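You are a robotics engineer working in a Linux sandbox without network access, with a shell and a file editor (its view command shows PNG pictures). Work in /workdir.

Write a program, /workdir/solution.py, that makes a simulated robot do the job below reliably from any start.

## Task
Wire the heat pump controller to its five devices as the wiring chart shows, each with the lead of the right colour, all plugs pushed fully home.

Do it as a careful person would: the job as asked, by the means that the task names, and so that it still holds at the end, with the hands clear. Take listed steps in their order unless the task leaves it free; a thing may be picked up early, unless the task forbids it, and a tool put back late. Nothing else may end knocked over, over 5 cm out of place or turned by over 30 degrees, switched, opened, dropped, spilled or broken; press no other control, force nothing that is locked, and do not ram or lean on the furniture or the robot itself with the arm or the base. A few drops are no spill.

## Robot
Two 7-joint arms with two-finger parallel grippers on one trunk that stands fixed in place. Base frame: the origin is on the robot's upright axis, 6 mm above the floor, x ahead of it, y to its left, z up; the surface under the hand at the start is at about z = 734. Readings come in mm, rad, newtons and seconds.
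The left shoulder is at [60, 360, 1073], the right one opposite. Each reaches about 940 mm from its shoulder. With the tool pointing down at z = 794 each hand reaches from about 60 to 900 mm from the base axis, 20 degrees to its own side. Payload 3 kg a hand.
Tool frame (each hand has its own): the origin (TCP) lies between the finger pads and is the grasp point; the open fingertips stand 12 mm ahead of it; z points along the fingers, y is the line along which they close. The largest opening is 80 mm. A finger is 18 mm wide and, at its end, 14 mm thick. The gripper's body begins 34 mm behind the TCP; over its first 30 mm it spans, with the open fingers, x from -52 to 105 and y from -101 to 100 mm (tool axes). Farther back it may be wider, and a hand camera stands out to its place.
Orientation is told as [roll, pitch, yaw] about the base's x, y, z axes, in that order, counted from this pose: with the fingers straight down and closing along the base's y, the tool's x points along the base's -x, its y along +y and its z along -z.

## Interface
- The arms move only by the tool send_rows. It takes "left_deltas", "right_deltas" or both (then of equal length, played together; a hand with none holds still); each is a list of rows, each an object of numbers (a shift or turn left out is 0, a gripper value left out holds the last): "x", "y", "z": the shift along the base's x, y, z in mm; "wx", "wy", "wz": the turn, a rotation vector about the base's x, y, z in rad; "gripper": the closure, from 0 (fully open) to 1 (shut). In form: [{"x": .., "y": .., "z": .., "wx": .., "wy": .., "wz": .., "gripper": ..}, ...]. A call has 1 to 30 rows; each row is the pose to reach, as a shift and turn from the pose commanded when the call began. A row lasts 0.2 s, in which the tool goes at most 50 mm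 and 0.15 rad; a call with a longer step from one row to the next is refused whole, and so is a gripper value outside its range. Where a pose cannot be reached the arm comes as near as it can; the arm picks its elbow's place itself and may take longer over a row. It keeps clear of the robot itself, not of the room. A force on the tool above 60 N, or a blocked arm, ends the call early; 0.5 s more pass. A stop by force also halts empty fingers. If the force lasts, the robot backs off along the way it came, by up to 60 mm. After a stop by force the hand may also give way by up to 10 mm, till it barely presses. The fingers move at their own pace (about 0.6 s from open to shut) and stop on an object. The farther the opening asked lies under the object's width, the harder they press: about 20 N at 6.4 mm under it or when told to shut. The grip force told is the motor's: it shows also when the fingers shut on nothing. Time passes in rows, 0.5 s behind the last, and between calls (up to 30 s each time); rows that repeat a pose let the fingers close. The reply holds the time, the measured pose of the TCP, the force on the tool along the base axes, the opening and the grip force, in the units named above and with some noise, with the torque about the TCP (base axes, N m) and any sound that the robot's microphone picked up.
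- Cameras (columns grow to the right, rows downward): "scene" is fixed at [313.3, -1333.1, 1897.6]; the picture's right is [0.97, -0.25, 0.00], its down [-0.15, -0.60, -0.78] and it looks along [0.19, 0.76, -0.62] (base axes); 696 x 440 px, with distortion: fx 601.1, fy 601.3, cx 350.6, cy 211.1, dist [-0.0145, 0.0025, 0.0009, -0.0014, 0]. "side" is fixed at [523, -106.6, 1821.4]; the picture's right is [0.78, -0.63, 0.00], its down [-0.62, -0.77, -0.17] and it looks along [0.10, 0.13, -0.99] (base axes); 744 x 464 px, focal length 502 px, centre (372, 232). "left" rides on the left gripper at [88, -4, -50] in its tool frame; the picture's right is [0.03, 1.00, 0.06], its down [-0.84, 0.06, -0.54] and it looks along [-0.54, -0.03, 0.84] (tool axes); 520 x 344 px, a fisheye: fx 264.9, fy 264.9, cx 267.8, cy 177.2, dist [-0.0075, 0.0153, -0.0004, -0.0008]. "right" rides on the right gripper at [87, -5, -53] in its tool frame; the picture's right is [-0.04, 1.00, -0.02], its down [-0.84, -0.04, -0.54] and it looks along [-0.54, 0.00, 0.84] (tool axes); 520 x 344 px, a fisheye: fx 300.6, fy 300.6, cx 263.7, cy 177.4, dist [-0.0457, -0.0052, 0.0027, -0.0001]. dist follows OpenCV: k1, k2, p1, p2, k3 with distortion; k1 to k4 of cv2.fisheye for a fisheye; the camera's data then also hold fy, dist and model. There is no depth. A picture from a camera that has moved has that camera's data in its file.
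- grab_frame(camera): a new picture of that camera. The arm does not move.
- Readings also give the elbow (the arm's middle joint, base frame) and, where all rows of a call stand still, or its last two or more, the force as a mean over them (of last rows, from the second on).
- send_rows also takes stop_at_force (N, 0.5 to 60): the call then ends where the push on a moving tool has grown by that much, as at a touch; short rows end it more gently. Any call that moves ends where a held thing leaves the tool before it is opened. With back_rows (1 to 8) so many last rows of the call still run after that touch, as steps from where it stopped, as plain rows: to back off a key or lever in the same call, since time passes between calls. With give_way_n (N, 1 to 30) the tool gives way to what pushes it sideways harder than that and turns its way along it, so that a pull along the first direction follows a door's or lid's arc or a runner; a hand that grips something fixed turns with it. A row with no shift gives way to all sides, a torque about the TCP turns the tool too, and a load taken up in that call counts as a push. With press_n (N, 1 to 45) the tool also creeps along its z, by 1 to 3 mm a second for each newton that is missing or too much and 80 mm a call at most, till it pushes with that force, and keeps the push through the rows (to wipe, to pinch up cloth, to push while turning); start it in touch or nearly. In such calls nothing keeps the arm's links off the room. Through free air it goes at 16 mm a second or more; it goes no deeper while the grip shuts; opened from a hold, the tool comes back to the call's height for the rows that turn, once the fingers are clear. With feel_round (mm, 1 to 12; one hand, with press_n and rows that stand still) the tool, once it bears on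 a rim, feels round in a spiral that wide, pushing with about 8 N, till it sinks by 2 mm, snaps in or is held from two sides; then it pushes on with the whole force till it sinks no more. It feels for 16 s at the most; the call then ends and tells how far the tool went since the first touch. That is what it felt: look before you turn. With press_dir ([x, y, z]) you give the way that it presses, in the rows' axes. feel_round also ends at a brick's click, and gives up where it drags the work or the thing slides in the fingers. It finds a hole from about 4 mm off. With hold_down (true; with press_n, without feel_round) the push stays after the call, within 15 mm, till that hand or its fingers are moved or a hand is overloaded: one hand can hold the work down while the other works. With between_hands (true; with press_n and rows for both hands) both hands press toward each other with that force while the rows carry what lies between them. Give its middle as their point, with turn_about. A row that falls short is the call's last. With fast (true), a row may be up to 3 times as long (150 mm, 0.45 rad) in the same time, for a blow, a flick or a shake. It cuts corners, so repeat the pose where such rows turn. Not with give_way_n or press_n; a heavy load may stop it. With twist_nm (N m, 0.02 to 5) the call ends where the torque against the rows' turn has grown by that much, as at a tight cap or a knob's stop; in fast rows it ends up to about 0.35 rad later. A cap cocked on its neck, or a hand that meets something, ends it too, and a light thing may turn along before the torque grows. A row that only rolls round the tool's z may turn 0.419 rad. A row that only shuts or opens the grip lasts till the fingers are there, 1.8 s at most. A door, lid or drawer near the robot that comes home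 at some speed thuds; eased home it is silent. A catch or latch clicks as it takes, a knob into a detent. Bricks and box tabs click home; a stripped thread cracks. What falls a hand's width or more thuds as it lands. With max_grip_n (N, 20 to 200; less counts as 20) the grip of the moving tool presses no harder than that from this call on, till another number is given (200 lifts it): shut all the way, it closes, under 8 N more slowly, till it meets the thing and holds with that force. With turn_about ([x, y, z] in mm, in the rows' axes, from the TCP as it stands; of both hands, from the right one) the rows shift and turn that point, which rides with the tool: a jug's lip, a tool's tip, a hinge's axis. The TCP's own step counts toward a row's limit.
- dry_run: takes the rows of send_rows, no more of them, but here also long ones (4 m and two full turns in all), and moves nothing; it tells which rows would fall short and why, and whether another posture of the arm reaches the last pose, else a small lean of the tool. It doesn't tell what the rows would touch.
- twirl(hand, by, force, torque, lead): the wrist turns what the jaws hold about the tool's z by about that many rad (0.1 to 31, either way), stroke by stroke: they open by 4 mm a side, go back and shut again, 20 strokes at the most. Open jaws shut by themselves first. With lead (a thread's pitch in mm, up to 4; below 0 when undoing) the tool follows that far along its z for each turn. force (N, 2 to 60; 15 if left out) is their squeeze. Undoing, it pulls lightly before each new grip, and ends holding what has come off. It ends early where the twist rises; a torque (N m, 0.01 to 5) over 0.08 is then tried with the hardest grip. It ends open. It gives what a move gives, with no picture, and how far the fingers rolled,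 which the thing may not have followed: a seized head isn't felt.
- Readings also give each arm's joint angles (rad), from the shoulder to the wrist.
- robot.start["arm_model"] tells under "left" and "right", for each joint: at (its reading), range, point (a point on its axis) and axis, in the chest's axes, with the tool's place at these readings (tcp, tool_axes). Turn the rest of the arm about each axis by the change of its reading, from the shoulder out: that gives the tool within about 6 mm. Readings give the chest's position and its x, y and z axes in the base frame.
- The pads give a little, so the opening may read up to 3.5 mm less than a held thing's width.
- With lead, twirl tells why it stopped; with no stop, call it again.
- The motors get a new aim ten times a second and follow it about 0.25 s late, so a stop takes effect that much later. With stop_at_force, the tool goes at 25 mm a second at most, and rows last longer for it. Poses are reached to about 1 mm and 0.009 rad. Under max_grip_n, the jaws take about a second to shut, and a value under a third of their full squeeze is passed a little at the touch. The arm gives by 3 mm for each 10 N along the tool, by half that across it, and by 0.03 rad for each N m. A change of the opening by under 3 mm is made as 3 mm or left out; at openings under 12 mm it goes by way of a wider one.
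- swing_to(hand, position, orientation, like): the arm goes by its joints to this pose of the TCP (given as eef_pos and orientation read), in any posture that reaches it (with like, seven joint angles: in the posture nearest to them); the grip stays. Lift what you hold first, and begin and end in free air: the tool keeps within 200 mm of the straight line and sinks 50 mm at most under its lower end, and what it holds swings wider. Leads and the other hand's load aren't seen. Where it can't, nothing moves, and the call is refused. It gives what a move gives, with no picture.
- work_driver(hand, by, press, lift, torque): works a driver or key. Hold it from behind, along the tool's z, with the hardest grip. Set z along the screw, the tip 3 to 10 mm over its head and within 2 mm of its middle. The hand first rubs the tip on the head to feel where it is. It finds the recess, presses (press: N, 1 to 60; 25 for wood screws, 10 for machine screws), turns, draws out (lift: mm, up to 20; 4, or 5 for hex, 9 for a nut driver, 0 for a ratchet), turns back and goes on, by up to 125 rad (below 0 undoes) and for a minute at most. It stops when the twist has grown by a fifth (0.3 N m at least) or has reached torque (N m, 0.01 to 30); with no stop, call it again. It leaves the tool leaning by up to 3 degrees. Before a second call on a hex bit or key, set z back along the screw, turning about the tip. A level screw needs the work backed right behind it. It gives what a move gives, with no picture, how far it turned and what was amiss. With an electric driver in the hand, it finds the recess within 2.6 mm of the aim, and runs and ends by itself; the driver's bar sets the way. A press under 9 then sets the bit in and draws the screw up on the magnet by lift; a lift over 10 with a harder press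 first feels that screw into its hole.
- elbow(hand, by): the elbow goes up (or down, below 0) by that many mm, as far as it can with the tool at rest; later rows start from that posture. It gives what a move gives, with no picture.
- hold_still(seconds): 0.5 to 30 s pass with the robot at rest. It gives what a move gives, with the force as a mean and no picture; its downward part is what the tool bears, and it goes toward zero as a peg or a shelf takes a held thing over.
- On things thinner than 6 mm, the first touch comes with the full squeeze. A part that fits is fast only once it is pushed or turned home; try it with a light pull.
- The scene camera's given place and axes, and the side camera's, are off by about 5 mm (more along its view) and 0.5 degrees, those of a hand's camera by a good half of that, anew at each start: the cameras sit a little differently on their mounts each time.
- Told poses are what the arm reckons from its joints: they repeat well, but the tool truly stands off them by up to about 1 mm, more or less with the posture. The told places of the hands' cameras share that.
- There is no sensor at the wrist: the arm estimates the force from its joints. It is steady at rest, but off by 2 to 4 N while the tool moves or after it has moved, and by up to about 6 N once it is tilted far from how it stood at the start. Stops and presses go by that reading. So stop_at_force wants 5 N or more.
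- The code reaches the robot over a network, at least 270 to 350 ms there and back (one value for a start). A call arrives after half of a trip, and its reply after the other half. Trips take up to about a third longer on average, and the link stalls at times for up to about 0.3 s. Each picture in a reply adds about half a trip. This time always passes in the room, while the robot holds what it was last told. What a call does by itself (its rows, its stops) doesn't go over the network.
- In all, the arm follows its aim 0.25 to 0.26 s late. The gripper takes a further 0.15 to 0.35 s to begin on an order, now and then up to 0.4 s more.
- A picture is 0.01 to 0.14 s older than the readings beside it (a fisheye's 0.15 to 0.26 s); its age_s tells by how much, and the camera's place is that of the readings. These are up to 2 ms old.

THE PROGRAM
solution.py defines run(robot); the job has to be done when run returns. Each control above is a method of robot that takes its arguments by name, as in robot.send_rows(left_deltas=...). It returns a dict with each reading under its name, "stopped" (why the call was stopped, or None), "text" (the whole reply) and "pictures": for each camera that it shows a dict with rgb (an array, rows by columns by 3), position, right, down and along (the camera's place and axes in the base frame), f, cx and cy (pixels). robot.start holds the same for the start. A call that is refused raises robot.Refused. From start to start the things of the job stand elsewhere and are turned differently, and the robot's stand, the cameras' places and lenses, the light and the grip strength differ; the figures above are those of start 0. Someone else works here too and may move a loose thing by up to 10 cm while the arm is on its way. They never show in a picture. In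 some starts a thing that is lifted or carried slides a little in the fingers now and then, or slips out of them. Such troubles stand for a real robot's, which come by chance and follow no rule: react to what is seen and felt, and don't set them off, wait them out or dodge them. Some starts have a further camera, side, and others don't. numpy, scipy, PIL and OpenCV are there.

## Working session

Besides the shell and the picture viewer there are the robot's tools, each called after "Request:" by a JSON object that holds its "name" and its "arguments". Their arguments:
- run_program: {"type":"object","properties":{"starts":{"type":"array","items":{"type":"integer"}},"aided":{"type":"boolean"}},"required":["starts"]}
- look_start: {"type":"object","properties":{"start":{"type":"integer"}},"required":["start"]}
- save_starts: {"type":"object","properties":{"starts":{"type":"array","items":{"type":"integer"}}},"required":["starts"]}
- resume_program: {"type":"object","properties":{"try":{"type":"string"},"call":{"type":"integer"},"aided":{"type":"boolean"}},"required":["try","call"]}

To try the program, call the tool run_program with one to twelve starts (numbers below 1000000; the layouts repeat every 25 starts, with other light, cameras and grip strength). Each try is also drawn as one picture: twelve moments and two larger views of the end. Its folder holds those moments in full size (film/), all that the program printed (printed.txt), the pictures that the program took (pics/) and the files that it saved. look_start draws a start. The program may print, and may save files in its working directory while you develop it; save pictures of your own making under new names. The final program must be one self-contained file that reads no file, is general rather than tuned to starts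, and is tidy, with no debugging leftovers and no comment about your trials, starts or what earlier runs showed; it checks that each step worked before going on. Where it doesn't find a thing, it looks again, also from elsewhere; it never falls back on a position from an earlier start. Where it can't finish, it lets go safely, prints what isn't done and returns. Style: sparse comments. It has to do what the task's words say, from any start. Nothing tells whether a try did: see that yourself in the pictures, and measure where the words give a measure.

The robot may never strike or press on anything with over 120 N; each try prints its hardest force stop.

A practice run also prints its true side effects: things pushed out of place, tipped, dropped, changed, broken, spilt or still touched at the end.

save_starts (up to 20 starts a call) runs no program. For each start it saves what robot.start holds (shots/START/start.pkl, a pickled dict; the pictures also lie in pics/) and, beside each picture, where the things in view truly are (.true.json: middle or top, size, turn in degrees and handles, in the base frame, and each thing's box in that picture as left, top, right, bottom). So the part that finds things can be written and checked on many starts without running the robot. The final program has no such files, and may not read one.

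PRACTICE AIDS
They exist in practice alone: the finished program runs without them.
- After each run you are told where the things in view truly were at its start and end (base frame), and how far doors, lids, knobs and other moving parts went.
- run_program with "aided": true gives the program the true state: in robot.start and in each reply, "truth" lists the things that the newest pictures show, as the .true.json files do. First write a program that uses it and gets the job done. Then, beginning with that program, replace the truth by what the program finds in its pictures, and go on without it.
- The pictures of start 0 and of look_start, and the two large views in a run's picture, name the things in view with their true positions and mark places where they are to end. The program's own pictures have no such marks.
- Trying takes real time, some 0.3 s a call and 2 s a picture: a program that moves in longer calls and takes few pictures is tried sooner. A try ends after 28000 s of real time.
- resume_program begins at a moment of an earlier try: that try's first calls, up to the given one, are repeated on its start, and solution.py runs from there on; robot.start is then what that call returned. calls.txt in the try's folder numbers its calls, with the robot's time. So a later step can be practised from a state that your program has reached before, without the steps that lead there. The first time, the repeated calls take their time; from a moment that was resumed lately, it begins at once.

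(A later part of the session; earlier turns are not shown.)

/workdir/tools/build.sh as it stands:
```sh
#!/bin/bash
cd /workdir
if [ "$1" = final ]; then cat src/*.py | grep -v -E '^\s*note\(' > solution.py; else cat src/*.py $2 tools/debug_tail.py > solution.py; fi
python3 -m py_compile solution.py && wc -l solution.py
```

```bash
cd /workdir && sed -n 880,1255p solution.py; python3 -m pyflakes solution.py 2>&1 | head
```

```text
CORD_LENGTH = 470.0
HOME_GAP = 19.7
INSERT_LEANS = (0.18, 0.26, 0.34)
HOLD_LEANS = (0.0, 0.3, -0.3, -0.55)
SIDE_ENTRIES = (20, -20, 36, -36)
BARRED = 100.0

Choice = collections.namedtuple("Choice", "pose opening point facing roomy cost")
Grip = collections.namedtuple("Grip", "hand pose opening entry point length facing cost")
Step = collections.namedtuple("Step", "action plug grip jack target cost")


def tip_drop(lean):
    """How far the fingertips reach below the TCP."""
    return 12 * np.cos(lean) + 9 * abs(np.sin(lean))


def grip_pose(row, point, yaw, lean, floor):
    """The pose that has a point between the pads, with the fingertips at least `floor` above the table."""
    rise = max((row.table + floor + tip_drop(lean) - point[2]) * (row.gap(point) < row.depth + 20), 5.0)
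    return pose(point + rise * (UP - np.tan(lean) * direction(yaw)), yaw, lean)


def hand_outline():
    """Points on the lower edges of the hand in tool axes, and how each moves along y as the jaws open."""
    points = [(x, y, z, 0) for x, z in ((21, -34), (-21, -34), (28, -80), (-28, -80))
              for y in np.linspace(-101, 101, 9)]
    for sign in (1, -1):
        points += [(x, sign * y, z, 0) for x, y, z in ((-52, 17, -46), (106, 25, -38), (70, 25, -58))]
        points += [(x, sign * y, z, sign / 2) for x in (-9, 9) for y, z in ((0, 12), (14, 12), (27, -24))]
    return np.array(points, float)


HAND_OUTLINE = hand_outline()


def hand_distances(poses, openings, points):
    """For each pose and point, the distance from the hand, which includes the room between the jaws."""
    x, y, z = np.moveaxis((points - poses[:, None, :3]) @ tool_axes(*poses[:, 3:].T), -1, 0).astype(np.float32)
    y, most = abs(y), np.maximum.reduce
    jaws = most([abs(x) - 9, y - openings[:, None] / 2 - 14 - np.clip(-0.6 * (z + 2), 0, 13), z - 12])
    body = most([abs(x) - 22, y - 101, z + 34])
    cameras = most([x - 107, -52 - x, y - 24, z + 38 + np.clip(0.64 * (100 - x), 0, 8)])
    return np.minimum.reduce([jaws, body, cameras])


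def tangle(poses, openings, cords, caught, pinned):
    """The cost of coming down with cords between the fingertips (caught) or under them (pinned)."""
    tips = poses[:, :3] + 10 * tool_axes(*poses[:, 3:].T)[:, :, 2]
    x, y, z = np.moveaxis(cords - tips[:, None], -1, 0)
    cos, sin = np.cos(poses[:, 5:]), np.sin(poses[:, 5:])
    along, across = abs(x * cos + y * sin) - 9, abs(y * cos - x * sin) - openings[:, None] / 2
    cost = np.maximum(caught * ramp(np.maximum(along, across), 3, -1),
                      pinned * ramp(np.maximum(along, across - 14), 3, -1))
    return (cost * ramp(z, -9, -5)).max(1, initial=0)


def jaw_opening(half_width, skew):
    """The opening that leaves a lane of this width at an angle between the jaws."""
    return 2 * (9 * np.tan(abs(skew)) + half_width / np.cos(skew))


def cheapest(steps):
    return min((step for step in steps if step.cost < BARRED), key=lambda step: step.cost, default=None)


class Planner:
    """Picks the next step: plug in what can be gripped well, or first move what cannot."""

    def __init__(self, row, wiring, scene, setbacks):
        self.row, self.wiring, self.scene, self.setbacks = row, wiring, scene, setbacks
        self.corners, self.places = row.corners(), {}

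    def obstruction(self, poses, openings, plugs):
        """A cost for the devices, the table and the plugs that the hand would meet in each pose."""
        outline = HAND_OUTLINE[:, :3] + openings[:, None, None] * HAND_OUTLINE[:, 3:] * [0, 1, 0]
        outline = outline @ tool_axes(*poses[:, 3:].T).transpose(0, 2, 1) + poses[:, None, :3]
        room = np.min([self.row.clearance(outline).min(1), hand_distances(poses, openings, self.corners).min(1),
                       outline[:, HAND_OUTLINE[:, 3] == 0, 2].min(1) - self.row.table - 3], 0)
        stubs = [plug.spine(-44, -22) for plug in plugs if plug not in self.scene.loose]
        spines = np.reshape([plug.spine() for plug in plugs] + stubs, (-1, 3))
        radii = np.r_[np.tile([3, 4, 7, 7, 7, 7, 7.7, 7, 3, 2], len(plugs)),
                      np.tile(np.linspace(-10, 2, 10), len(stubs))]
        nearest = (hand_distances(poses, openings, spines) - radii).min(1, initial=99)
        return np.where(room < 2.5, BARRED, ramp(room, 7, 2.5)) + 12 * ramp(nearest, 3, -4) ** 2

    def cords_near(self, plug, own, points):
        """The cord points round some places, without those along `own` that belong to the plug's lead."""
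        cords = [cord[cKDTree(own).query(cord)[0] > 6] if colour == plug.colour else cord
                 for colour, cord in self.scene.cords.items()]
        cords = np.concatenate(cords)
        return cords[cKDTree(np.asarray(points)[:, :2]).query(cords[:, :2])[0] < 80]

    def entries(self, plug, length, choices, plugs, cords, caught, pinned):
        """The ways into each choice of grip, as the shift to where the hand comes down and a cost.

        It may come straight down, push raised cords aside, or slide in over the pin past a plug that lies close."""
        poses, openings = choices.pose, choices.opening
        hover = 12.0 if length else 18.0
        low = cords[:, 2] < choices.point[0, 2] + hover - 3
        there = self.obstruction(poses, openings, plugs) + tangle(poses, openings, cords, caught * low, pinned * low)
        overhead = tangle(poses, openings, cords[~low], 7, 4.5)
        yield np.zeros((len(poses), 3)), there + overhead
        for offset in SIDE_ENTRIES if overhead.any() else ():
            entry = offset * tool_axes(*poses[:, 3:].T)[:, :, 1] + hover * UP
            beside = np.c_[poses[:, :3] + entry, poses[:, 3:]]
            yield entry, (there + 0.8 + 0.02 * abs(offset) + 2 * ~choices.roomy
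                          + tangle(beside, openings, cords[~low], 7, 4.5) + self.obstruction(beside, openings, plugs))
        if not length:
            entry = np.tile(42 * direction(heading(plug.axis)) + UP, (len(poses), 1))
            lane = [np.c_[poses[:, :3] + share * entry, poses[:, 3:]] for share in (0, 0.5, 1)]
            firm = [other for other in plugs if other not in self.scene.loose]
            yield entry, (1.3 + BARRED * (openings > 26) + self.obstruction(lane[-1], openings, plugs)
                          + self.obstruction(poses, openings, firm)
                          + np.max([tangle(part, openings, cords, caught, pinned) for part in lane], 0))

    def grips(self, plug, length, choices, *surroundings):
        """The choices of grip, so far along the cord from the plug, that each hand can reach; the best first."""
        choices = Choice(*map(np.array, zip(*choices)))
        entries, costs = map(np.array, zip(*self.entries(plug, length, choices, *surroundings)))
        entries, poses = entries[costs.argmin(0), range(costs.shape[1])], choices.pose
        costs = choices.cost + costs.min(0) + self.snare(plug, length)
        for failed in self.setbacks:
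            same = np.linalg.norm(choices.point - failed.grip.point, axis=1) < 15
            costs += same * np.where(abs(wrap(poses[:, 5] - failed.grip.pose[5])) < 0.2, 1.5, 0.9)
        grips = []
        for hand in HANDS:
            turned, spare = reach(hand, poses)
            spare = np.minimum(spare, reach(hand, np.c_[poses[:, :3] + entries, poses[:, 3:]])[1])
            total = costs + 0.5 * ramp(spare, 25, 0) + 0.1 * abs(turned[:, 5]) - 0.0005 * SIDE[hand] * poses[:, 1]
            grips += [Grip(hand, turned[k], choices.opening[k], entries[k], choices.point[k], length,
                           choices.facing[k], total[k]) for k in np.flatnonzero((spare > 0) & (costs < BARRED))]
        return sorted(grips, key=lambda grip: grip.cost)

    def tension(self, colour, other):
        """From 0 to 1: how taut two finished leads would be if they were hooked round each other."""
        middles = [self.row.side(self.row.jacks[list(self.wiring[name])]).mean() for name in (colour, other)]
        return ramp(np.ptp(middles) - CORD_LENGTH, -220, -110)

    def snare(self, plug, length):
        """A cost for the fastened leads that a loose plug would be hooked round if it were lifted by this grip."""
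        cost = 0.0
        for colour, places in self.scene.overpasses(plug).items() if plug in self.scene.loose else ():
            beyond = places[places > length - 8] if length else places
            if len(beyond):
                ends = sum(jack in self.scene.plugged for jack in self.wiring[colour])
                passes = len(places) + sum(len(self.scene.overpasses(mate)[colour]) for mate in self.mates(plug))
                cost += 0.6 * ends ** 2 * ramp(beyond.min() - length, 70, 40)
                cost += 5 * (ends == 2) * (passes % 2) * self.tension(plug.colour, colour)
        return cost

    def body_grips(self, plug, leans, facings=(1,), asides=(0,)):
        choices, skews = [], np.arange(-4, 5) * 0.19
        for lean, facing, skew, along, aside in itertools.product(leans, facings, skews, (-1, -5, 3), asides):
            yaw = heading(facing * plug.axis) + skew
            point = plug.centre + (along - 5 * abs(skew)) * plug.axis
            middle = point + aside * direction(yaw + np.pi / 2)
            cost = 2 * abs(lean) + 3 * skew ** 2 + 0.1 * abs(along + 1) + 0.12 * abs(aside) + 2 * abs(plug.rise)
            choices.append(Choice(grip_pose(self.row, middle, yaw, np.clip(lean + facing * plug.rise, -0.6, 0.5), 1.3),
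                                  jaw_opening(12.2, skew), point, facing, True, cost))
        cords = self.cords_near(plug, self.scene.path(plug)[:6], [plug.centre])
        over = ramp(cords[:, 2] - plug.centre[2], -3, 3)
        return self.grips(plug, 0.0, choices, self.others(plug), cords, 1 + 6 * over, 1.4 + 3 * over)

    def cord_grips(self, plug, places):
        """For each hand, the best grip at each of these places of the cord's path."""
        path, grips, skews = self.scene.path(plug), [], np.arange(-3, 4) * 0.33
        for k in (k for k in places if k < len(path) - 2):
            along, choices = unit(path[k - 2] - path[k + 2]), []
            doubled = any(np.linalg.norm(self.scene.path(mate)[:64 - k] - path[k], axis=1).min() < 10
                          for mate in self.mates(plug))
            for lean, facing, skew, roomy in itertools.product(HOLD_LEANS, (1, -1), skews, (False, True)):
                if not roomy or abs(skew) < 0.5:
                    cost = abs(lean) + 1.6 * skew ** 2 + 2.5 * along[2] ** 2 + 3 * doubled - 0.1 * roomy
                    choices.append(Choice(grip_pose(self.row, path[k], heading(facing * along) + skew, lean, -0.3),
                                          jaw_opening(12.5 if roomy else 6.5, skew), path[k], facing, roomy, cost))
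            cords = self.cords_near(plug, path[max(k - 6, 0):k + 7], path[k:k + 1])
            flat = 1 if k > 3 else ramp(path[k, 2] - self.row.table, 6, 4)
            found = self.grips(plug, 20.0 + 6 * k, choices, self.scene.plugs, cords, 5, 1.5 + 3 * flat)
            for hand in HANDS:
                grips += [grip for grip in found if grip.hand == hand][:1]
        return grips

    def mates(self, plug):
        return [other for other in self.others(plug) if other.colour == plug.colour]

    def others(self, plug):
        return [other for other in self.scene.plugs if other is not plug]

    def open_jacks(self, plug):
        return [jack for jack in self.wiring[plug.colour] if jack not in self.scene.plugged]

    def peril(self, plug):
        """From 0 to 1: how easily the plug could roll off the table."""
        return ramp(self.row.depth - self.row.gap(plug.centre), 70, 25)

    def spare_at_jack(self, hand, jack, lean):
        pressed = self.row.jacks[jack] - (HOME_GAP - 7) * self.row.normal + 7 * UP
        return reach(hand, pose(pressed, self.row.yaw, lean))[1][0]

    def harm(self, step):
        """A cost for how much a step would disturb the lead's other plug, or bar the way to loose plugs."""
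        row, plug, cost = self.row, step.plug, 0.0
        for mate in (mate for mate in self.mates(plug) if mate in self.scene.loose):
            if step.action == "plug_in":
                goal = row.jacks[step.jack]
                its_side = np.sign(np.cross(plug.axis, mate.centre - plug.centre)[2])
                crossed = ramp(its_side * (row.side(goal) - row.side(mate.centre)), -60, 60)
                cost += 5 * self.peril(mate) + crossed + ramp(np.linalg.norm(goal - mate.centre), 280, 450) * 2
            else:
                cost += 5 * max(self.peril(mate) - self.peril(plug), 0)
        for other in self.scene.loose:
            if step.action == "plug_in" and other is not plug:
                aside = abs(row.side(other.centre) - row.side(row.jacks[step.jack]))
                cost += 2.5 * ramp(aside, 75, 30) * ramp(row.gap(other.centre), 170, 90)
        return cost

    def insertions(self, plug, grips, jacks):
        steps = []
        for jack, hand in itertools.product(jacks, HANDS):
            if self.spare_at_jack(hand, jack, INSERT_LEANS[-1]) < 0:
                continue
            ways = []
            for grip in [grip for grip in grips if grip.hand == hand][:80]:
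                lean = -grip.pose[4] - plug.rise
                spare = self.spare_at_jack(hand, jack, lean)
                twist = 2 * ramp(abs(grip.pose[5] - self.row.yaw), 2.6, 3.8) * (len(self.open_jacks(plug)) - 0.8)
                if spare > 0 and 0.15 < lean < 0.45:
                    ways.append(Step("plug_in", plug, grip, jack, None, grip.cost + twist + ramp(spare, 12, 0)))
            steps.append(cheapest(ways))
        return list(filter(None, steps))

    def place_costs(self, plug, centres, yaws):
        """How hard the plug would be to pick up and plug in from each of these places."""
        poses = np.array([grip_pose(self.row, centre, yaw, 0.2, 1.3) for centre, yaw in zip(centres, yaws)])
        others = self.others(plug)
        cords = self.cords_near(plug, self.scene.path(plug)[:45], centres)
        openings = np.full(len(poses), 34.0)
        cost = np.minimum(self.obstruction(poses, openings, others) + tangle(poses, openings, cords, 2, 2), 6)
        things = np.concatenate([cords] + [other.spine() for other in others])
        cost += ramp(cKDTree(things[:, :2]).query(centres[:, :2])[0], 45, 10)
        gaps = self.row.gap(centres)
        cost += 2 * ramp(gaps, 115, 45) + 8 * ramp(self.row.depth - gaps, 110, 10) ** 2
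        hands = [hand for hand in HANDS
                 if any(self.spare_at_jack(hand, jack, INSERT_LEANS[-1]) > 0 for jack in self.open_jacks(plug))]
        spare = np.max([reach(hand, poses)[1] for hand in hands or HANDS], 0)
        return cost + 3 * ramp(spare, 25, 0) + 0.01 * np.maximum(-spare, 0)

    def tether_costs(self, plug, points, length):
        """A cost for taking the cord, so far from the plug, to places where it pulls at the lead's other end."""
        cost = np.zeros(len(points))
        for mate in self.mates(plug):
            slack = CORD_LENGTH - length - np.linalg.norm(points - mate.centre + 40 * mate.axis, axis=1)
            cost += ramp(slack, 120, 0) if mate in self.scene.loose else BARRED * (slack < 50)
        return cost

    def unruly(self, plug):
        """A cost for each mm that a wholly loose lead is bent out of its lie: it may flip over the table's edge."""
        mate = (self.mates(plug) or [plug])[0]
        exposed = ramp(self.row.depth - self.row.gap(mate.centre), 130, 80)
        return (len(self.open_jacks(plug)) == 2) * (0.006 + 0.025 * exposed)

    def carry(self, plug, grip):
        """The best step that lays the plug down elsewhere."""
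        row, length = self.row, grip.length
        sides = [row.side(plug.centre)] + [row.side(row.jacks[jack]) for jack in self.open_jacks(plug)]
        lanes = np.arange(max(min(sides) - 66, -400), min(max(sides) + 67, 400), 22)
        places = itertools.product(np.arange(95, row.depth - 55, 22), lanes, row.yaw + np.arange(-4, 5) * 0.5)
        centres, yaws = map(np.array, zip(*[(row.point(gap, side, 8.5), yaw) for gap, side, yaw in places]))
        points = centres - 0.95 * length * direction(yaws, 0 * yaws).T
        lean, floor = (0.0, 14) if length else (np.clip(-grip.pose[4] - grip.facing * plug.rise, -0.55, 0.36), 2.5)
        poses, spare = reach(grip.hand, [grip_pose(row, point, yaw + np.pi * (grip.facing < 0), lean, floor)
                                         for point, yaw in zip(points, yaws)])
        trail = centres - self.scene.path(plug)[:42][-1]
        moved = np.linalg.norm(centres - plug.centre, axis=1)
        if plug not in self.places:
            self.places[plug] = self.place_costs(plug, centres, yaws)
        cost = (self.places[plug] + self.tether_costs(plug, points, length)
                + self.tether_costs(plug, centres + length * UP, length)
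                + self.obstruction(poses, np.full(len(poses), 24.0), self.others(plug))
                + BARRED * (spare < 5) + 2 * ramp(row.gap(points) - row.depth, -50, 30)
                + 0.002 * moved + 3 * (moved < 30) + 0.4 * abs(wrap(yaws - np.arctan2(trail[:, 1], trail[:, 0])))
                + 0.15 * (poses[:, 5] - grip.pose[5]) ** 2 + self.unruly(plug) * np.maximum(moved - 50, 0))
        return Step("lay_down", plug, grip, None, poses[cost.argmin()], 1.2 + self.unwieldy(plug, grip) + cost.min())

    def unwieldy(self, plug, grip):
        """A grip's cost for carrying: far from the plug it gives little control, above all of a wholly loose lead."""
        tried = sum(earlier.plug.colour == plug.colour and abs(earlier.grip.length - grip.length) < 20
                    for earlier in self.setbacks)
        free_ends = len(self.open_jacks(plug))
        return grip.cost + 0.01 * grip.length + 2 * free_ends ** 2 * ramp(grip.length, 105, 190) + 0.3 * tried ** 1.5

    def steps_for(self, plug):
        steps = self.insertions(plug, self.body_grips(plug, INSERT_LEANS, asides=(0, -2.5, 2.5)), self.open_jacks(plug))
        if min((step.cost for step in steps), default=BARRED) > 2.8:
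            by_body = self.body_grips(plug, HOLD_LEANS, facings=(1, -1))
            by_cord = self.cord_grips(plug, (2, 4, *range(3, 36, 2)))
            by_cord.sort(key=lambda grip: self.unwieldy(plug, grip))
            for hand, (grips, count) in itertools.product(HANDS, ((by_body, 2), (by_cord, 3))):
                steps += [self.carry(plug, grip) for grip in [grip for grip in grips if grip.hand == hand][:count]]
        if min((step.cost for step in steps), default=BARRED) > 8:
            steps += [self.haul(mate) for mate in self.mates(plug) if mate not in self.scene.loose]
        return [step for step in steps if step and step.cost < BARRED]

    def haul(self, plug):
        """A step that draws in the cord of a seated plug whose mate cannot be seen or gripped."""
        row, steps = self.row, []
        for grip, sign in itertools.product(self.cord_grips(plug, range(22, 62, 2)), (1, -1)):
            point = row.point(150, row.side(plug.centre) + sign * min(0.62 * grip.length, 160), 10)
            target = grip_pose(row, point, grip.pose[5], 0.0, 18)
            cords = self.cords_near(plug, self.scene.path(plug), [point])
            release = target[None], np.array([20.0])
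            cost = (self.obstruction(*release, self.others(plug)) + tangle(*release, cords, 2, 2))[0]
            cost += 0.03 * max(300 - grip.length, 0) + BARRED * (reach(grip.hand, target)[1][0] < 0)
            steps.append(Step("haul_in", plug, grip, None, target, 7 + grip.cost + cost))
        return cheapest(steps)

    def push(self, jack):
        """A step that takes a plug by its boot, or else by its body, and pushes it home."""
        row, plug, grips = self.row, self.scene.plugged[jack], []
        for behind, length, opening, cost in ((10.25 * row.scale + 12, 20.0, 20.0, 0.0), (0.0, 0.0, 24.0, 2.5)):
            point = plug.centre - behind * row.normal
            choices = [Choice(grip_pose(row, point, row.yaw, lean, 0), opening, point, 1, True, cost + lean)
                       for lean in INSERT_LEANS]
            cords = self.cords_near(plug, self.scene.path(plug)[:8], [point])
            grips += self.grips(plug, length, choices, self.others(plug), cords, 2, 1)
        return cheapest([Step("push_home", plug, grip, jack, None, grip.cost) for grip in grips
                         if self.spare_at_jack(grip.hand, jack, -grip.pose[4]) > -12])

    def draw_out(self, jack):
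        """The last resort for a lead whose free end cannot be had: a step that lifts all of it by its seated end."""
        plug = self.scene.plugged[jack]
        step = cheapest(self.insertions(plug, self.body_grips(plug, INSERT_LEANS), [jack]))
        return step and step._replace(action="draw_out")

    def tries(self, colour):
        return sum(failed.plug.colour == colour for failed in self.setbacks)

    def rank(self, step, last):
        """Plugs that may fall come first, and leads whose cord would cover other plugs come late."""
        row, colour, free_ends = self.row, step.plug.colour, len(self.open_jacks(step.plug))
        span, covered = row.side(row.jacks[list(self.wiring[colour])]), 0.0
        for other in self.scene.loose:
            if other.colour != colour and span.min() - 40 < row.side(other.centre) < span.max() + 40:
                hooked = 5 * self.tension(colour, other.colour) * ramp(row.gap(other.centre), 230, 150)
                covered += 0.3 + ramp(row.gap(other.centre), 190, 70) + hooked / max(free_ends, 1) ** 3
        if step.action == "lay_down":
            covered *= 1 - 0.8 * ramp(row.gap(step.plug.centre), 70, 40)
        urgency = 4 * self.peril(step.plug) * free_ends ** 2
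        if step.action == "push_home":
            urgency = 20
        elif step.action == "haul_in":
            over_edge = row.gap(self.scene.path(step.plug)[-1]) > row.depth - 15
            urgency = 12 if over_edge and not self.mates(step.plug) else 0
        if last and last.plug.colour == colour:
            urgency += 4 if last.jack is None and step.jack is not None else 1
        return 0.7 * step.cost + 0.5 * self.harm(step) + covered - urgency + 0.4 * self.tries(colour)

    def next_step(self, unseated, last, looked_again=False):
        steps = [self.push(jack) for jack in unseated]
        steps += [self.haul(plug) for plug in self.scene.plugged.values() if not self.mates(plug)]
        for plug in self.scene.loose:
            steps.append(min(self.steps_for(plug), key=lambda step: step.cost + 0.5 * self.harm(step), default=None))
        stuck = looked_again and not any(steps)
        steps += [self.draw_out(jack) for jack, plug in self.scene.plugged.items()
                  if self.open_jacks(plug) and (stuck or self.tries(plug.colour) > 8)]
        return min(filter(None, steps), key=lambda step: self.rank(step, last), default=None)


# ---------------------------------------------------------------- the job

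CARRY_HEIGHT = 240.0
SEATING_FORCE = 50.0
CORD_PULL = 25.0
PIN_LENGTH = 9.2
python3.13: No module named pyflakes
```

```bash
cd /workdir && tools/build.sh final && python3 - <<'E'
import ast, collections, re
src=open('solution.py').read()
t=ast.parse(src)
words=collections.Counter(re.findall(r'[A-Za-z_][A-Za-z_0-9]*',src))
for n in ast.walk(t):
    if isinstance(n,(ast.FunctionDef,ast.ClassDef)) and words[n.name]<2: print('unused def',n.name)
    if isinstance(n,ast.alias) and words[(n.asname or n.name)]<2: print('unused import',n.name)
    if isinstance(n,ast.Attribute) and isinstance(n.ctx,ast.Store) and words[n.attr]<2: print('unused attr',n.attr)
    if isinstance(n,ast.FunctionDef):
        st={x.id for x in ast.walk(n) if isinstance(x,ast.Name) and isinstance(x.ctx,ast.Store)}|{a.arg for a in n.args.args}
        ld={x.id for x in ast.walk(n) if isinstance(x,ast.Name) and isinstance(x.ctx,ast.Load)}
        u=st-ld-{'_','self'}
        if u: print(n.name,u)
for n in t.body:
    if isinstance(n,ast.Assign):
        for x in ast.walk(n.targets[0]):
            if isinstance(x,ast.Name) and words[x.id]<2: print('unused const',x.id)
E
grep -n "open(\|pickle\|truth\|import os\|import sys\|time\.\|print(" solution.py; grep -n "#" solution.py; awk 'length>120' solution.py | wc -l; md5sum solution.py; cp solution.py tmp/final_031.py
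```

```text
1669 solution.py
unused def run
1653:        print("Not finished:", reason)
1657:                print(f"The {colour} lead has {missing} of its plugs not home.")
1665:        print("All ten plugs are home.")
120:# ---------------------------------------------------------------- jacks
304:# ---------------------------------------------------------------- chart
402:# ---------------------------------------------------------------- leads
591:    q[3] -= 0.035 * (guess.colour == "white")  # a white body merges with the bright sleeve
738:# ---------------------------------------------------------------- arms
879:# ---------------------------------------------------------------- planning
1250:# ---------------------------------------------------------------- the job
0
dd1b3f32f430de890210e0523ad1f67e  solution.py
```

Request:
{"name": "run_program", "arguments": {"starts": [160,161,162,163,164,165,166,167,168,169,170,171]}}

```text
start 160: the program ran to its end; ended at 1351 s after 553 calls; force stops 0; side effects: none; picture: runs/031_start160/film.png
truly, at the start (base frame, mm): green lead middle [601.0, 340.0, 736.0]; green plug middle [575.0, 211.0, 740.0], turned -170.0 degrees; green plug middle [658.0, 203.0, 740.0], turned -165.0 degrees; red lead middle [662.0, 232.0, 735.0]; red plug middle [724.0, 99.0, 740.0], turned -138.0 degrees; red plug middle [727.0, 134.0, 740.0], turned -169.0 degrees; yellow lead middle [623.0, 103.0, 735.0]; yellow plug middle [580.0, 39.0, 740.0], turned 171.0 degrees; yellow plug middle [582.0, -40.0, 740.0], turned 167.0 degrees; blue lead middle [601.0, -201.0, 736.0]; blue plug middle [635.0, -57.0, 740.0], turned -22.0 degrees; blue plug middle [684.0, -105.0, 740.0], turned -14.0 degrees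; white lead middle [559.0, -278.0, 735.0]; white plug middle [579.0, -123.0, 740.0], turned -36.0 degrees; white plug middle [631.0, -190.0, 740.0], turned -9.0 degrees
truly, at the end (base frame, mm): green lead middle [678.0, -107.0, 760.0]; green plug middle [766.0, 56.0, 777.0], turned -88.0 degrees; green plug middle [769.0, -268.0, 777.0], turned -90.0 degrees; red lead middle [635.0, 157.0, 750.0]; red plug middle [765.0, 106.0, 777.0], turned -89.0 degrees; red plug middle [764.0, 212.0, 777.0], turned -89.0 degrees; yellow lead middle [677.0, -220.0, 751.0]; yellow plug middle [767.0, -42.0, 777.0], turned -90.0 degrees; yellow plug middle [770.0, -358.0, 777.0], turned 90.0 degrees; blue lead middle [664.0, 159.0, 761.0]; blue plug middle [766.0, 7.0, 777.0], turned -89.0 degrees; blue plug middle [763.0, 322.0, 777.0], turned -88.0 degrees; white lead middle [647.0, -127.0, 755.0]; white plug middle [768.0, -183.0, 777.0], turned -90.0 degrees; white plug middle [767.0, -92.0, 777.0], turned -179.0 degrees
All ten plugs are home.

start 161: the program ran to its end; ended at 1128 s after 473 calls; force stops 0; side effects: none; picture: runs/031_start161/film.png
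truly, at the start (base frame, mm): green lead middle [715.0, 332.0, 736.0]; green plug middle [607.0, 257.0, 739.0], turned 110.0 degrees; green plug middle [618.0, 243.0, 740.0], turned 124.0 degrees; red lead middle [777.0, 210.0, 763.0]; red plug middle [663.0, 137.0, 739.0], turned 137.0 degrees; red plug middle [706.0, 122.0, 739.0], turned 127.0 degrees; yellow lead middle [546.0, 93.0, 733.0]; yellow plug middle [591.0, -47.0, 739.0], turned -155.0 degrees; yellow plug middle [629.0, 3.0, 739.0], turned -164.0 degrees; blue lead middle [790.0, -242.0, 778.0]; blue plug middle [740.0, -180.0, 740.0], turned 25.0 degrees; blue plug middle [756.0, -89.0, 740.0], turned 22.0 degrees; white lead middle [674.0, -298.0, 735.0]; white plug middle [657.0, -184.0, 740.0], turned 7.0 degrees; white plug middle [641.0, -159.0, 739.0], turned -6.0 degrees
truly, at the end (base frame, mm): green lead middle [692.0, -95.0, 760.0]; green plug middle [773.0, 71.0, 776.0], turned -87.0 degrees; green plug middle [785.0, -253.0, 776.0], turned -89.0 degrees; red lead middle [656.0, 177.0, 751.0]; red plug middle [768.0, 227.0, 776.0], turned -88.0 degrees; red plug middle [772.0, 120.0, 776.0], turned -88.0 degrees; yellow lead middle [684.0, -185.0, 757.0]; yellow plug middle [777.0, -28.0, 776.0], turned -87.0 degrees; yellow plug middle [788.0, -343.0, 776.0], turned -89.0 degrees; blue lead middle [676.0, 170.0, 766.0]; blue plug middle [764.0, 337.0, 775.0], turned 92.0 degrees; blue plug middle [775.0, 22.0, 776.0], turned 91.0 degrees; white lead middle [661.0, -128.0, 768.0]; white plug middle [782.0, -168.0, 776.0], turned -89.0 degrees; white plug middle [778.0, -76.0, 776.0], turned -88.0 degrees
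All ten plugs are home.

start 162: the program ran to its end; ended at 1088 s after 446 calls; force stops 0; side effects: none; picture: runs/031_start162/film.png
truly, at the start (base frame, mm): green lead middle [612.0, 460.0, 738.0]; green plug middle [572.0, 330.0, 742.0], turned -162.0 degrees; green plug middle [663.0, 326.0, 742.0], turned -180.0 degrees; red lead middle [753.0, 262.0, 738.0]; red plug middle [692.0, 138.0, 742.0], turned 161.0 degrees; red plug middle [754.0, 125.0, 742.0], turned 160.0 degrees; yellow lead middle [625.0, 166.0, 738.0]; yellow plug middle [580.0, 37.0, 742.0], turned 170.0 degrees; yellow plug middle [624.0, 30.0, 742.0], turned 170.0 degrees; blue lead middle [727.0, -98.0, 738.0]; blue plug middle [648.0, 8.0, 742.0], turned 28.0 degrees; blue plug middle [737.0, 51.0, 742.0], turned 23.0 degrees; white lead middle [528.0, -167.0, 736.0]; white plug middle [559.0, -27.0, 743.0], turned -23.0 degrees; white plug middle [648.0, -90.0, 742.0], turned -48.0 degrees
truly, at the end (base frame, mm): green lead middle [670.0, -51.0, 769.0]; green plug middle [767.0, 106.0, 779.0], turned -92.0 degrees; green plug middle [751.0, -217.0, 779.0], turned -93.0 degrees; red lead middle [649.0, 209.0, 752.0]; red plug middle [774.0, 262.0, 778.0], turned -92.0 degrees; red plug middle [769.0, 154.0, 779.0], turned -94.0 degrees; yellow lead middle [670.0, -146.0, 758.0]; yellow plug middle [762.0, 9.0, 779.0], turned -91.0 degrees; yellow plug middle [747.0, -307.0, 779.0], turned -92.0 degrees; blue lead middle [669.0, 222.0, 756.0]; blue plug middle [779.0, 372.0, 779.0], turned -91.0 degrees; blue plug middle [764.0, 58.0, 778.0], turned -94.0 degrees; white lead middle [629.0, -73.0, 750.0]; white plug middle [760.0, -38.0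, 778.0], turned -93.0 degrees; white plug middle [755.0, -132.0, 778.0], turned -93.0 degrees
All ten plugs are home.

start 163: the program ran to its end; ended at 1055 s after 433 calls; force stops 0; side effects: none; picture: runs/031_start163/film.png
truly, at the start (base frame, mm): green lead middle [596.0, 412.0, 739.0]; green plug middle [575.0, 266.0, 745.0], turned -169.0 degrees; green plug middle [697.0, 307.0, 745.0], turned -162.0 degrees; red lead middle [739.0, 218.0, 741.0]; red plug middle [686.0, 92.0, 745.0], turned 166.0 degrees; red plug middle [728.0, 82.0, 745.0], turned 166.0 degrees; yellow lead middle [647.0, 55.0, 741.0]; yellow plug middle [586.0, -54.0, 745.0], turned 155.0 degrees; yellow plug middle [627.0, -88.0, 745.0], turned 147.0 degrees; blue lead middle [724.0, -214.0, 741.0]; blue plug middle [697.0, -80.0, 745.0], turned 29.0 degrees; blue plug middle [767.0, -88.0, 745.0], turned -23.0 degrees; white lead middle [641.0, -251.0, 741.0]; white plug middle [563.0, -126.0, 745.0], turned 29.0 degrees; white plug middle [650.0, -121.0, 745.0], turned 26.0 degrees
truly, at the end (base frame, mm): green lead middle [680.0, -80.0, 769.0]; green plug middle [778.0, 76.0, 783.0], turned -94.0 degrees; green plug middle [751.0, -247.0, 783.0], turned -95.0 degrees; red lead middle [655.0, 183.0, 766.0]; red plug middle [790.0, 231.0, 782.0], turned 86.0 degrees; red plug middle [782.0, 125.0, 782.0], turned 86.0 degrees; yellow lead middle [705.0, -136.0, 782.0]; yellow plug middle [770.0, -23.0, 782.0], turned -94.0 degrees; yellow plug middle [744.0, -336.0, 783.0], turned -98.0 degrees; blue lead middle [732.0, 139.0, 790.0]; blue plug middle [773.0, 27.0, 782.0], turned -95.0 degrees; blue plug middle [799.0, 339.0, 783.0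], turned -91.0 degrees; white lead middle [637.0, -111.0, 758.0]; white plug middle [758.0, -163.0, 783.0], turned -95.0 degrees; white plug middle [766.0, -72.0, 783.0], turned -95.0 degrees; spray can middle [867.0, -471.0, 838.0], turned -146.0 degrees
All ten plugs are home.

start 164: the program ran to its end; ended at 1344 s after 584 calls; force stops 0; side effects: none; picture: runs/031_start164/film.png
truly, at the start (base frame, mm): green lead middle [721.0, 338.0, 736.0]; green plug middle [683.0, 205.0, 741.0], turned 179.0 degrees; green plug middle [727.0, 205.0, 741.0], turned 178.0 degrees; red lead middle [653.0, 256.0, 740.0]; red plug middle [721.0, 157.0, 742.0], turned -128.0 degrees; red plug middle [713.0, 139.0, 741.0], turned -154.0 degrees; yellow lead middle [586.0, 149.0, 736.0]; yellow plug middle [585.0, 42.0, 741.0], turned -162.0 degrees; yellow plug middle [616.0, -3.0, 741.0], turned 178.0 degrees; blue lead middle [731.0, -167.0, 737.0]; blue plug middle [730.0, -61.0, 741.0], turned 47.0 degrees; blue plug middle [695.0, -26.0, 741.0], turned 10.0 degrees; white lead middle [586.0, -301.0, 736.0]; white plug middle [570.0, -152.0, 741.0], turned -9.0 degrees; white plug middle [655.0, -191.0, 741.0], turned -20.0 degrees; poe oil bottle middle [960.0, -299.0, 844.0], turned -134.0 degrees
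truly, at the end (base frame, mm): green lead middle [678.0, -69.0, 760.0]; green plug middle [783.0, 83.0, 777.0], turned -93.0 degrees; green plug middle [764.0, -238.0, 777.0], turned -97.0 degrees; red lead middle [670.0, 198.0, 757.0]; red plug middle [786.0, 132.0, 777.0], turned 86.0 degrees; red plug middle [792.0, 240.0, 777.0], turned -93.0 degrees; yellow lead middle [669.0, -166.0, 761.0]; yellow plug middle [758.0, -329.0, 777.0], turned -94.0 degrees; yellow plug middle [777.0, -13.0, 777.0], turned -93.0 degrees; blue lead middle [717.0, 201.0, 764.0]; blue plug middle [780.0, 36.0, 777.0], turned -95.0 degrees; blue plug middle [799.0, 350.0, 778.0], turned -95.0 degrees; white lead middle [648.0, -98.0, 753.0]; white plug middle [769.0, -154.0, 777.0], turned -94.0 degrees; white plug middle [774.0, -61.0, 777.0], turned -93.0 degrees
All ten plugs are home.

start 165: the program ran to its end; ended at 1031 s after 429 calls; force stops 0; side effects: none; picture: runs/031_start165/film.png
truly, at the start (base frame, mm): green lead middle [592.0, 341.0, 744.0]; green plug middle [585.0, 248.0, 746.0], turned 129.0 degrees; green plug middle [608.0, 204.0, 748.0], turned -175.0 degrees; red lead middle [663.0, 133.0, 742.0]; red plug middle [669.0, 7.0, 746.0], turned -146.0 degrees; red plug middle [727.0, 7.0, 746.0], turned -154.0 degrees; yellow lead middle [541.0, 9.0, 733.0]; yellow plug middle [564.0, -133.0, 746.0], turned -162.0 degrees; yellow plug middle [625.0, -90.0, 746.0], turned -152.0 degrees; blue lead middle [718.0, -236.0, 742.0]; blue plug middle [683.0, -93.0, 746.0], turned 7.0 degrees; blue plug middle [740.0, -115.0, 746.0], turned 14.0 degrees; white lead middle [601.0, -377.0, 742.0]; white plug middle [573.0, -238.0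, 746.0], turned -12.0 degrees; white plug middle [648.0, -251.0, 746.0], turned 4.0 degrees; hard-drawn tube middle [921.0, -446.0, 799.0], turned 40.0 degrees
truly, at the end (base frame, mm): green lead middle [671.0, -129.0, 765.0]; green plug middle [768.0, -291.0, 781.0], turned -92.0 degrees; green plug middle [780.0, 30.0, 781.0], turned -89.0 degrees; red lead middle [662.0, 141.0, 756.0]; red plug middle [786.0, 189.0, 782.0], turned -92.0 degrees; red plug middle [782.0, 78.0, 781.0], turned -92.0 degrees; yellow lead middle [668.0, -217.0, 760.0]; yellow plug middle [765.0, -380.0, 782.0], turned -93.0 degrees; yellow plug middle [777.0, -63.0, 782.0], turned -92.0 degrees; blue lead middle [699.0, 147.0, 769.0]; blue plug middle [778.0, -15.0, 781.0], turned -94.0 degrees; blue plug middle [790.0, 299.0, 782.0], turned -91.0 degrees; white lead middle [649.0, -155.0, 758.0]; white plug middle [771.0, -205.0, 781.0], turned -92.0 degrees; white plug middle [775.0, -109.0, 781.0], turned -92.0 degrees
All ten plugs are home.

start 166: the program ran to its end; ended at 966 s after 401 calls; force stops 0; side effects: none; picture: runs/031_start166/film.png
truly, at the start (base frame, mm): green lead middle [617.0, 318.0, 751.0]; green plug middle [583.0, 215.0, 755.0], turned -136.0 degrees; green plug middle [678.0, 176.0, 755.0], turned -152.0 degrees; red lead middle [746.0, 130.0, 751.0]; red plug middle [690.0, 9.0, 755.0], turned 159.0 degrees; red plug middle [731.0, -7.0, 755.0], turned 159.0 degrees; yellow lead middle [636.0, 38.0, 752.0]; yellow plug middle [557.0, -13.0, 755.0], turned 78.0 degrees; yellow plug middle [587.0, -76.0, 755.0], turned 103.0 degrees; blue lead middle [729.0, -175.0, 752.0]; blue plug middle [706.0, -35.0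, 755.0], turned 30.0 degrees; blue plug middle [689.0, -69.0, 756.0], turned 38.0 degrees; white lead middle [547.0, -421.0, 751.0]; white plug middle [557.0, -315.0, 756.0], turned -26.0 degrees; white plug middle [560.0, -277.0, 755.0], turned -28.0 degrees
truly, at the end (base frame, mm): green lead middle [655.0, -138.0, 776.0]; green plug middle [736.0, -304.0, 791.0], turned -96.0 degrees; green plug middle [770.0, 16.0, 791.0], turned 83.0 degrees; red lead middle [661.0, 135.0, 765.0]; red plug middle [787.0, 173.0, 790.0], turned -96.0 degrees; red plug middle [775.0, 63.0, 791.0], turned -96.0 degrees; yellow lead middle [652.0, -238.0, 781.0]; yellow plug middle [726.0, -393.0, 791.0], turned -98.0 degrees; yellow plug middle [760.0, -78.0, 790.0], turned -96.0 degrees; blue lead middle [680.0, 137.0, 768.0]; blue plug middle [798.0, 282.0, 791.0], turned -96.0 degrees; blue plug middle [765.0, -31.0, 791.0], turned -97.0 degrees; white lead middle [619.0, -164.0, 770.0]; white plug middle [755.0, -124.0, 790.0], turned -96.0 degrees; white plug middle [745.0, -220.0, 790.0], turned -96.0 degrees
All ten plugs are home.

start 167: the program ran to its end; ended at 1307 s after 507 calls; force stops 1, the hardest at 60 N; side effects: none; picture: runs/031_start167/film.png
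truly, at the start (base frame, mm): green lead middle [583.0, 342.0, 745.0]; green plug middle [550.0, 191.0, 749.0], turned 172.0 degrees; green plug middle [652.0, 236.0, 749.0], turned -176.0 degrees; red lead middle [583.0, 71.0, 745.0]; red plug middle [667.0, -44.0, 749.0], turned -113.0 degrees; red plug middle [677.0, -4.0, 749.0], turned -128.0 degrees; yellow lead middle [530.0, 26.0, 735.0]; yellow plug middle [575.0, -83.0, 750.0], turned -113.0 degrees; yellow plug middle [631.0, -76.0, 749.0], turned -145.0 degrees; blue lead middle [682.0, -209.0, 745.0]; blue plug middle [686.0, -85.0, 749.0], turned -24.0 degrees; blue plug middle [771.0, -92.0, 749.0], turned -40.0 degrees; white lead middle [611.0, -291.0, 746.0]; white plug middle [580.0, -183.0, 750.0], turned 12.0 degrees; white plug middle [566.0, -152.0, 749.0], turned 3.0 degrees
truly, at the end (base frame, mm): green lead middle [695.0, -92.0, 777.0]; green plug middle [770.0, 54.0, 784.0], turned -86.0 degrees; green plug middle [794.0, -266.0, 784.0], turned 20.0 degrees; red lead middle [685.0, 116.0, 779.0]; red plug middle [759.0, 212.0, 784.0], turned -86.0 degrees; red plug middle [767.0, 99.0, 784.0], turned -85.0 degrees; yellow lead middle [686.0, -204.0, 764.0]; yellow plug middle [801.0, -356.0, 784.0], turned -86.0 degrees; yellow plug middle [774.0, -39.0, 785.0], turned -84.0 degrees; blue lead middle [696.0, 157.0, 778.0]; blue plug middle [774.0, 8.0, 784.0], turned -88.0 degrees; blue plug middle [750.0, 322.0, 784.0], turned -86.0 degrees; white lead middle [762.0, -93.0, 770.0]; white plug middle [788.0, -182.0, 784.0], turned -86.0 degrees; white plug middle [781.0, -84.0, 784.0], turned -86.0 degrees
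All ten plugs are home.

start 168: the program ran to its end; ended at 1802 s after 757 calls; force stops 0; side effects: none; picture: runs/031_start168/film.png
truly, at the start (base frame, mm): green lead middle [703.0, 395.0, 739.0]; green plug middle [589.0, 289.0, 743.0], turned 137.0 degrees; green plug middle [698.0, 271.0, 743.0], turned 136.0 degrees; red lead middle [753.0, 220.0, 739.0]; red plug middle [675.0, 113.0, 743.0], turned 148.0 degrees; red plug middle [712.0, 89.0, 743.0], turned 148.0 degrees; yellow lead middle [631.0, 146.0, 739.0]; yellow plug middle [606.0, 28.0, 743.0], turned 156.0 degrees; yellow plug middle [664.0, 6.0, 743.0], turned -177.0 degrees; blue lead middle [722.0, -194.0, 739.0]; blue plug middle [695.0, -76.0, 743.0], turned -36.0 degrees; blue plug middle [743.0, -55.0, 743.0], turned 10.0 degrees; white lead middle [643.0, -206.0, 739.0]; white plug middle [577.0, -108.0, 743.0], turned -14.0 degrees; white plug middle [669.0, -53.0, 743.0], turned -9.0 degrees
truly, at the end (base frame, mm): green lead middle [691.0, -70.0, 770.0]; green plug middle [785.0, 97.0, 778.0], turned -91.0 degrees; green plug middle [767.0, -223.0, 778.0], turned -94.0 degrees; red lead middle [686.0, 224.0, 758.0]; red plug middle [788.0, 145.0, 778.0], turned -95.0 degrees; red plug middle [794.0, 256.0, 779.0], turned -11.0 degrees; yellow lead middle [683.0, -152.0, 769.0]; yellow plug middle [779.0, 4.0, 777.0], turned -93.0 degrees; yellow plug middle [762.0, -313.0, 778.0], turned -94.0 degrees; blue lead middle [701.0, 214.0, 764.0]; blue plug middle [783.0, 51.0, 778.0], turned -94.0 degrees; blue plug middle [800.0, 365.0, 777.0], turned -92.0 degrees; white lead middle [654.0, -85.0, 749.0]; white plug middle [771.0, -138.0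, 778.0], turned -95.0 degrees; white plug middle [777.0, -42.0, 778.0], turned -93.0 degrees
All ten plugs are home.

start 169: the program ran to its end; ended at 1265 s after 523 calls; force stops 0; side effects: none; picture: runs/031_start169/film.png
truly, at the start (base frame, mm): green lead middle [659.0, 238.0, 743.0]; green plug middle [645.0, 95.0, 747.0], turned 149.0 degrees; green plug middle [628.0, 128.0, 747.0], turned 152.0 degrees; red lead middle [724.0, 100.0, 742.0]; red plug middle [736.0, -42.0, 747.0], turned -153.0 degrees; red plug middle [779.0, -15.0, 747.0], turned 180.0 degrees; yellow lead middle [573.0, 22.0, 742.0]; yellow plug middle [599.0, -112.0, 747.0], turned -160.0 degrees; yellow plug middle [640.0, -97.0, 747.0], turned -160.0 degrees; blue lead middle [736.0, -278.0, 742.0]; blue plug middle [656.0, -163.0, 747.0], turned 39.0 degrees; blue plug middle [711.0, -154.0, 747.0], turned 50.0 degrees; white lead middle [558.0, -308.0, 742.0]; white plug middle [588.0, -169.0, 747.0], turned -26.0 degrees; white plug middle [677.0, -227.0, 747.0], turned -53.0 degrees; spray can middle [981.0, 223.0, 839.0], turned -149.0 degrees
truly, at the end (base frame, mm): green lead middle [693.0, -178.0, 776.0]; green plug middle [778.0, -16.0, 784.0], turned -93.0 degrees; green plug middle [760.0, -339.0, 784.0], turned -93.0 degrees; red lead middle [672.0, 111.0, 757.0]; red plug middle [788.0, 140.0, 783.0], turned -93.0 degrees; red plug middle [782.0, 34.0, 784.0], turned -94.0 degrees; yellow lead middle [660.0, -265.0, 760.0]; yellow plug middle [755.0, -429.0, 784.0], turned -94.0 degrees; yellow plug middle [773.0, -114.0, 784.0], turned -93.0 degrees; blue lead middle [696.0, 98.0, 768.0]; blue plug middle [776.0, -65.0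, 784.0], turned -94.0 degrees; blue plug middle [794.0, 249.0, 784.0], turned -92.0 degrees; white lead middle [643.0, -207.0, 757.0]; white plug middle [765.0, -254.0, 784.0], turned -93.0 degrees; white plug middle [770.0, -163.0, 784.0], turned -93.0 degrees
All ten plugs are home.

start 170: the program ran to its end; ended at 1020 s after 428 calls; force stops 0; side effects: none; picture: runs/031_start170/film.png
truly, at the start (base frame, mm): green lead middle [577.0, 324.0, 750.0]; green plug middle [628.0, 197.0, 755.0], turned -150.0 degrees; green plug middle [666.0, 220.0, 755.0], turned -151.0 degrees; red lead middle [654.0, 270.0, 751.0]; red plug middle [704.0, 143.0, 755.0], turned -147.0 degrees; red plug middle [743.0, 165.0, 755.0], turned -147.0 degrees; yellow lead middle [577.0, -18.0, 751.0]; yellow plug middle [578.0, -150.0, 755.0], turned -168.0 degrees; yellow plug middle [637.0, -148.0, 755.0], turned -163.0 degrees; blue lead middle [742.0, -165.0, 751.0]; blue plug middle [703.0, -34.0, 755.0], turned 7.0 degrees; blue plug middle [746.0, -28.0, 755.0], turned 7.0 degrees; white lead middle [673.0, -359.0, 751.0]; white plug middle [566.0, -257.0, 755.0], turned 33.0 degrees; white plug middle [650.0, -228.0, 755.0], turned 36.0 degrees
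truly, at the end (base frame, mm): green lead middle [689.0, -98.0, 780.0]; green plug middle [780.0, 54.0, 793.0], turned -91.0 degrees; green plug middle [778.0, -270.0, 792.0], turned 89.0 degrees; red lead middle [670.0, 105.0, 788.0]; red plug middle [781.0, 104.0, 792.0], turned -90.0 degrees; red plug middle [781.0, 210.0, 793.0], turned -90.0 degrees; yellow lead middle [681.0, -190.0, 765.0]; yellow plug middle [778.0, -360.0, 793.0], turned -91.0 degrees; yellow plug middle [780.0, -44.0, 792.0], turned -91.0 degrees; blue lead middle [693.0, 178.0, 773.0]; blue plug middle [780.0, 5.0, 793.0], turned -91.0 degrees; blue plug middle [782.0, 320.0, 793.0], turned -91.0 degrees; white lead middle [654.0, -144.0, 766.0]; white plug middle [779.0, -185.0, 792.0], turned -91.0 degrees; white plug middle [779.0, -94.0, 793.0], turned -90.0 degrees
All ten plugs are home.

start 171: the program ran to its end; ended at 1033 s after 444 calls; force stops 0; side effects: none; picture: runs/031_start171/film.png
truly, at the start (base frame, mm): green lead middle [566.0, 413.0, 743.0]; green plug middle [546.0, 271.0, 748.0], turned 177.0 degrees; green plug middle [601.0, 292.0, 748.0], turned 169.0 degrees; red lead middle [733.0, 276.0, 743.0]; red plug middle [674.0, 170.0, 748.0], turned -180.0 degrees; red plug middle [736.0, 126.0, 748.0], turned -178.0 degrees; yellow lead middle [571.0, 156.0, 744.0]; yellow plug middle [622.0, 45.0, 748.0], turned 175.0 degrees; yellow plug middle [576.0, 20.0, 748.0], turned -152.0 degrees; blue lead middle [691.0, -137.0, 743.0]; blue plug middle [709.0, -3.0, 748.0], turned -17.0 degrees; blue plug middle [751.0, -15.0, 748.0], turned -17.0 degrees; white lead middle [707.0, -230.0, 744.0]; white plug middle [701.0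, -95.0, 748.0], turned 0.0 degrees; white plug middle [759.0, -111.0, 748.0], turned -43.0 degrees; poe oil bottle middle [972.0, -238.0, 851.0], turned -61.0 degrees
truly, at the end (base frame, mm): green lead middle [683.0, -14.0, 767.0]; green plug middle [773.0, 145.0, 783.0], turned -89.0 degrees; green plug middle [774.0, -176.0, 783.0], turned -90.0 degrees; red lead middle [652.0, 254.0, 757.0]; red plug middle [773.0, 304.0, 783.0], turned -90.0 degrees; red plug middle [773.0, 192.0, 783.0], turned -90.0 degrees; yellow lead middle [692.0, -108.0, 772.0]; yellow plug middle [773.0, 52.0, 783.0], turned -90.0 degrees; yellow plug middle [774.0, -266.0, 783.0], turned -91.0 degrees; blue lead middle [687.0, 258.0, 772.0]; blue plug middle [773.0, 99.0, 783.0], turned -91.0 degrees; blue plug middle [772.0, 414.0, 783.0], turned -90.0 degrees; white lead middle [645.0, -56.0, 757.0]; white plug middle [774.0, 5.0, 783.0], turned -90.0 degrees; white plug middle [774.0, -91.0, 783.0], turned -90.0 degrees; spray can middle [820.0, 595.0, 841.0], turned 109.0 degrees
All ten plugs are home.
```

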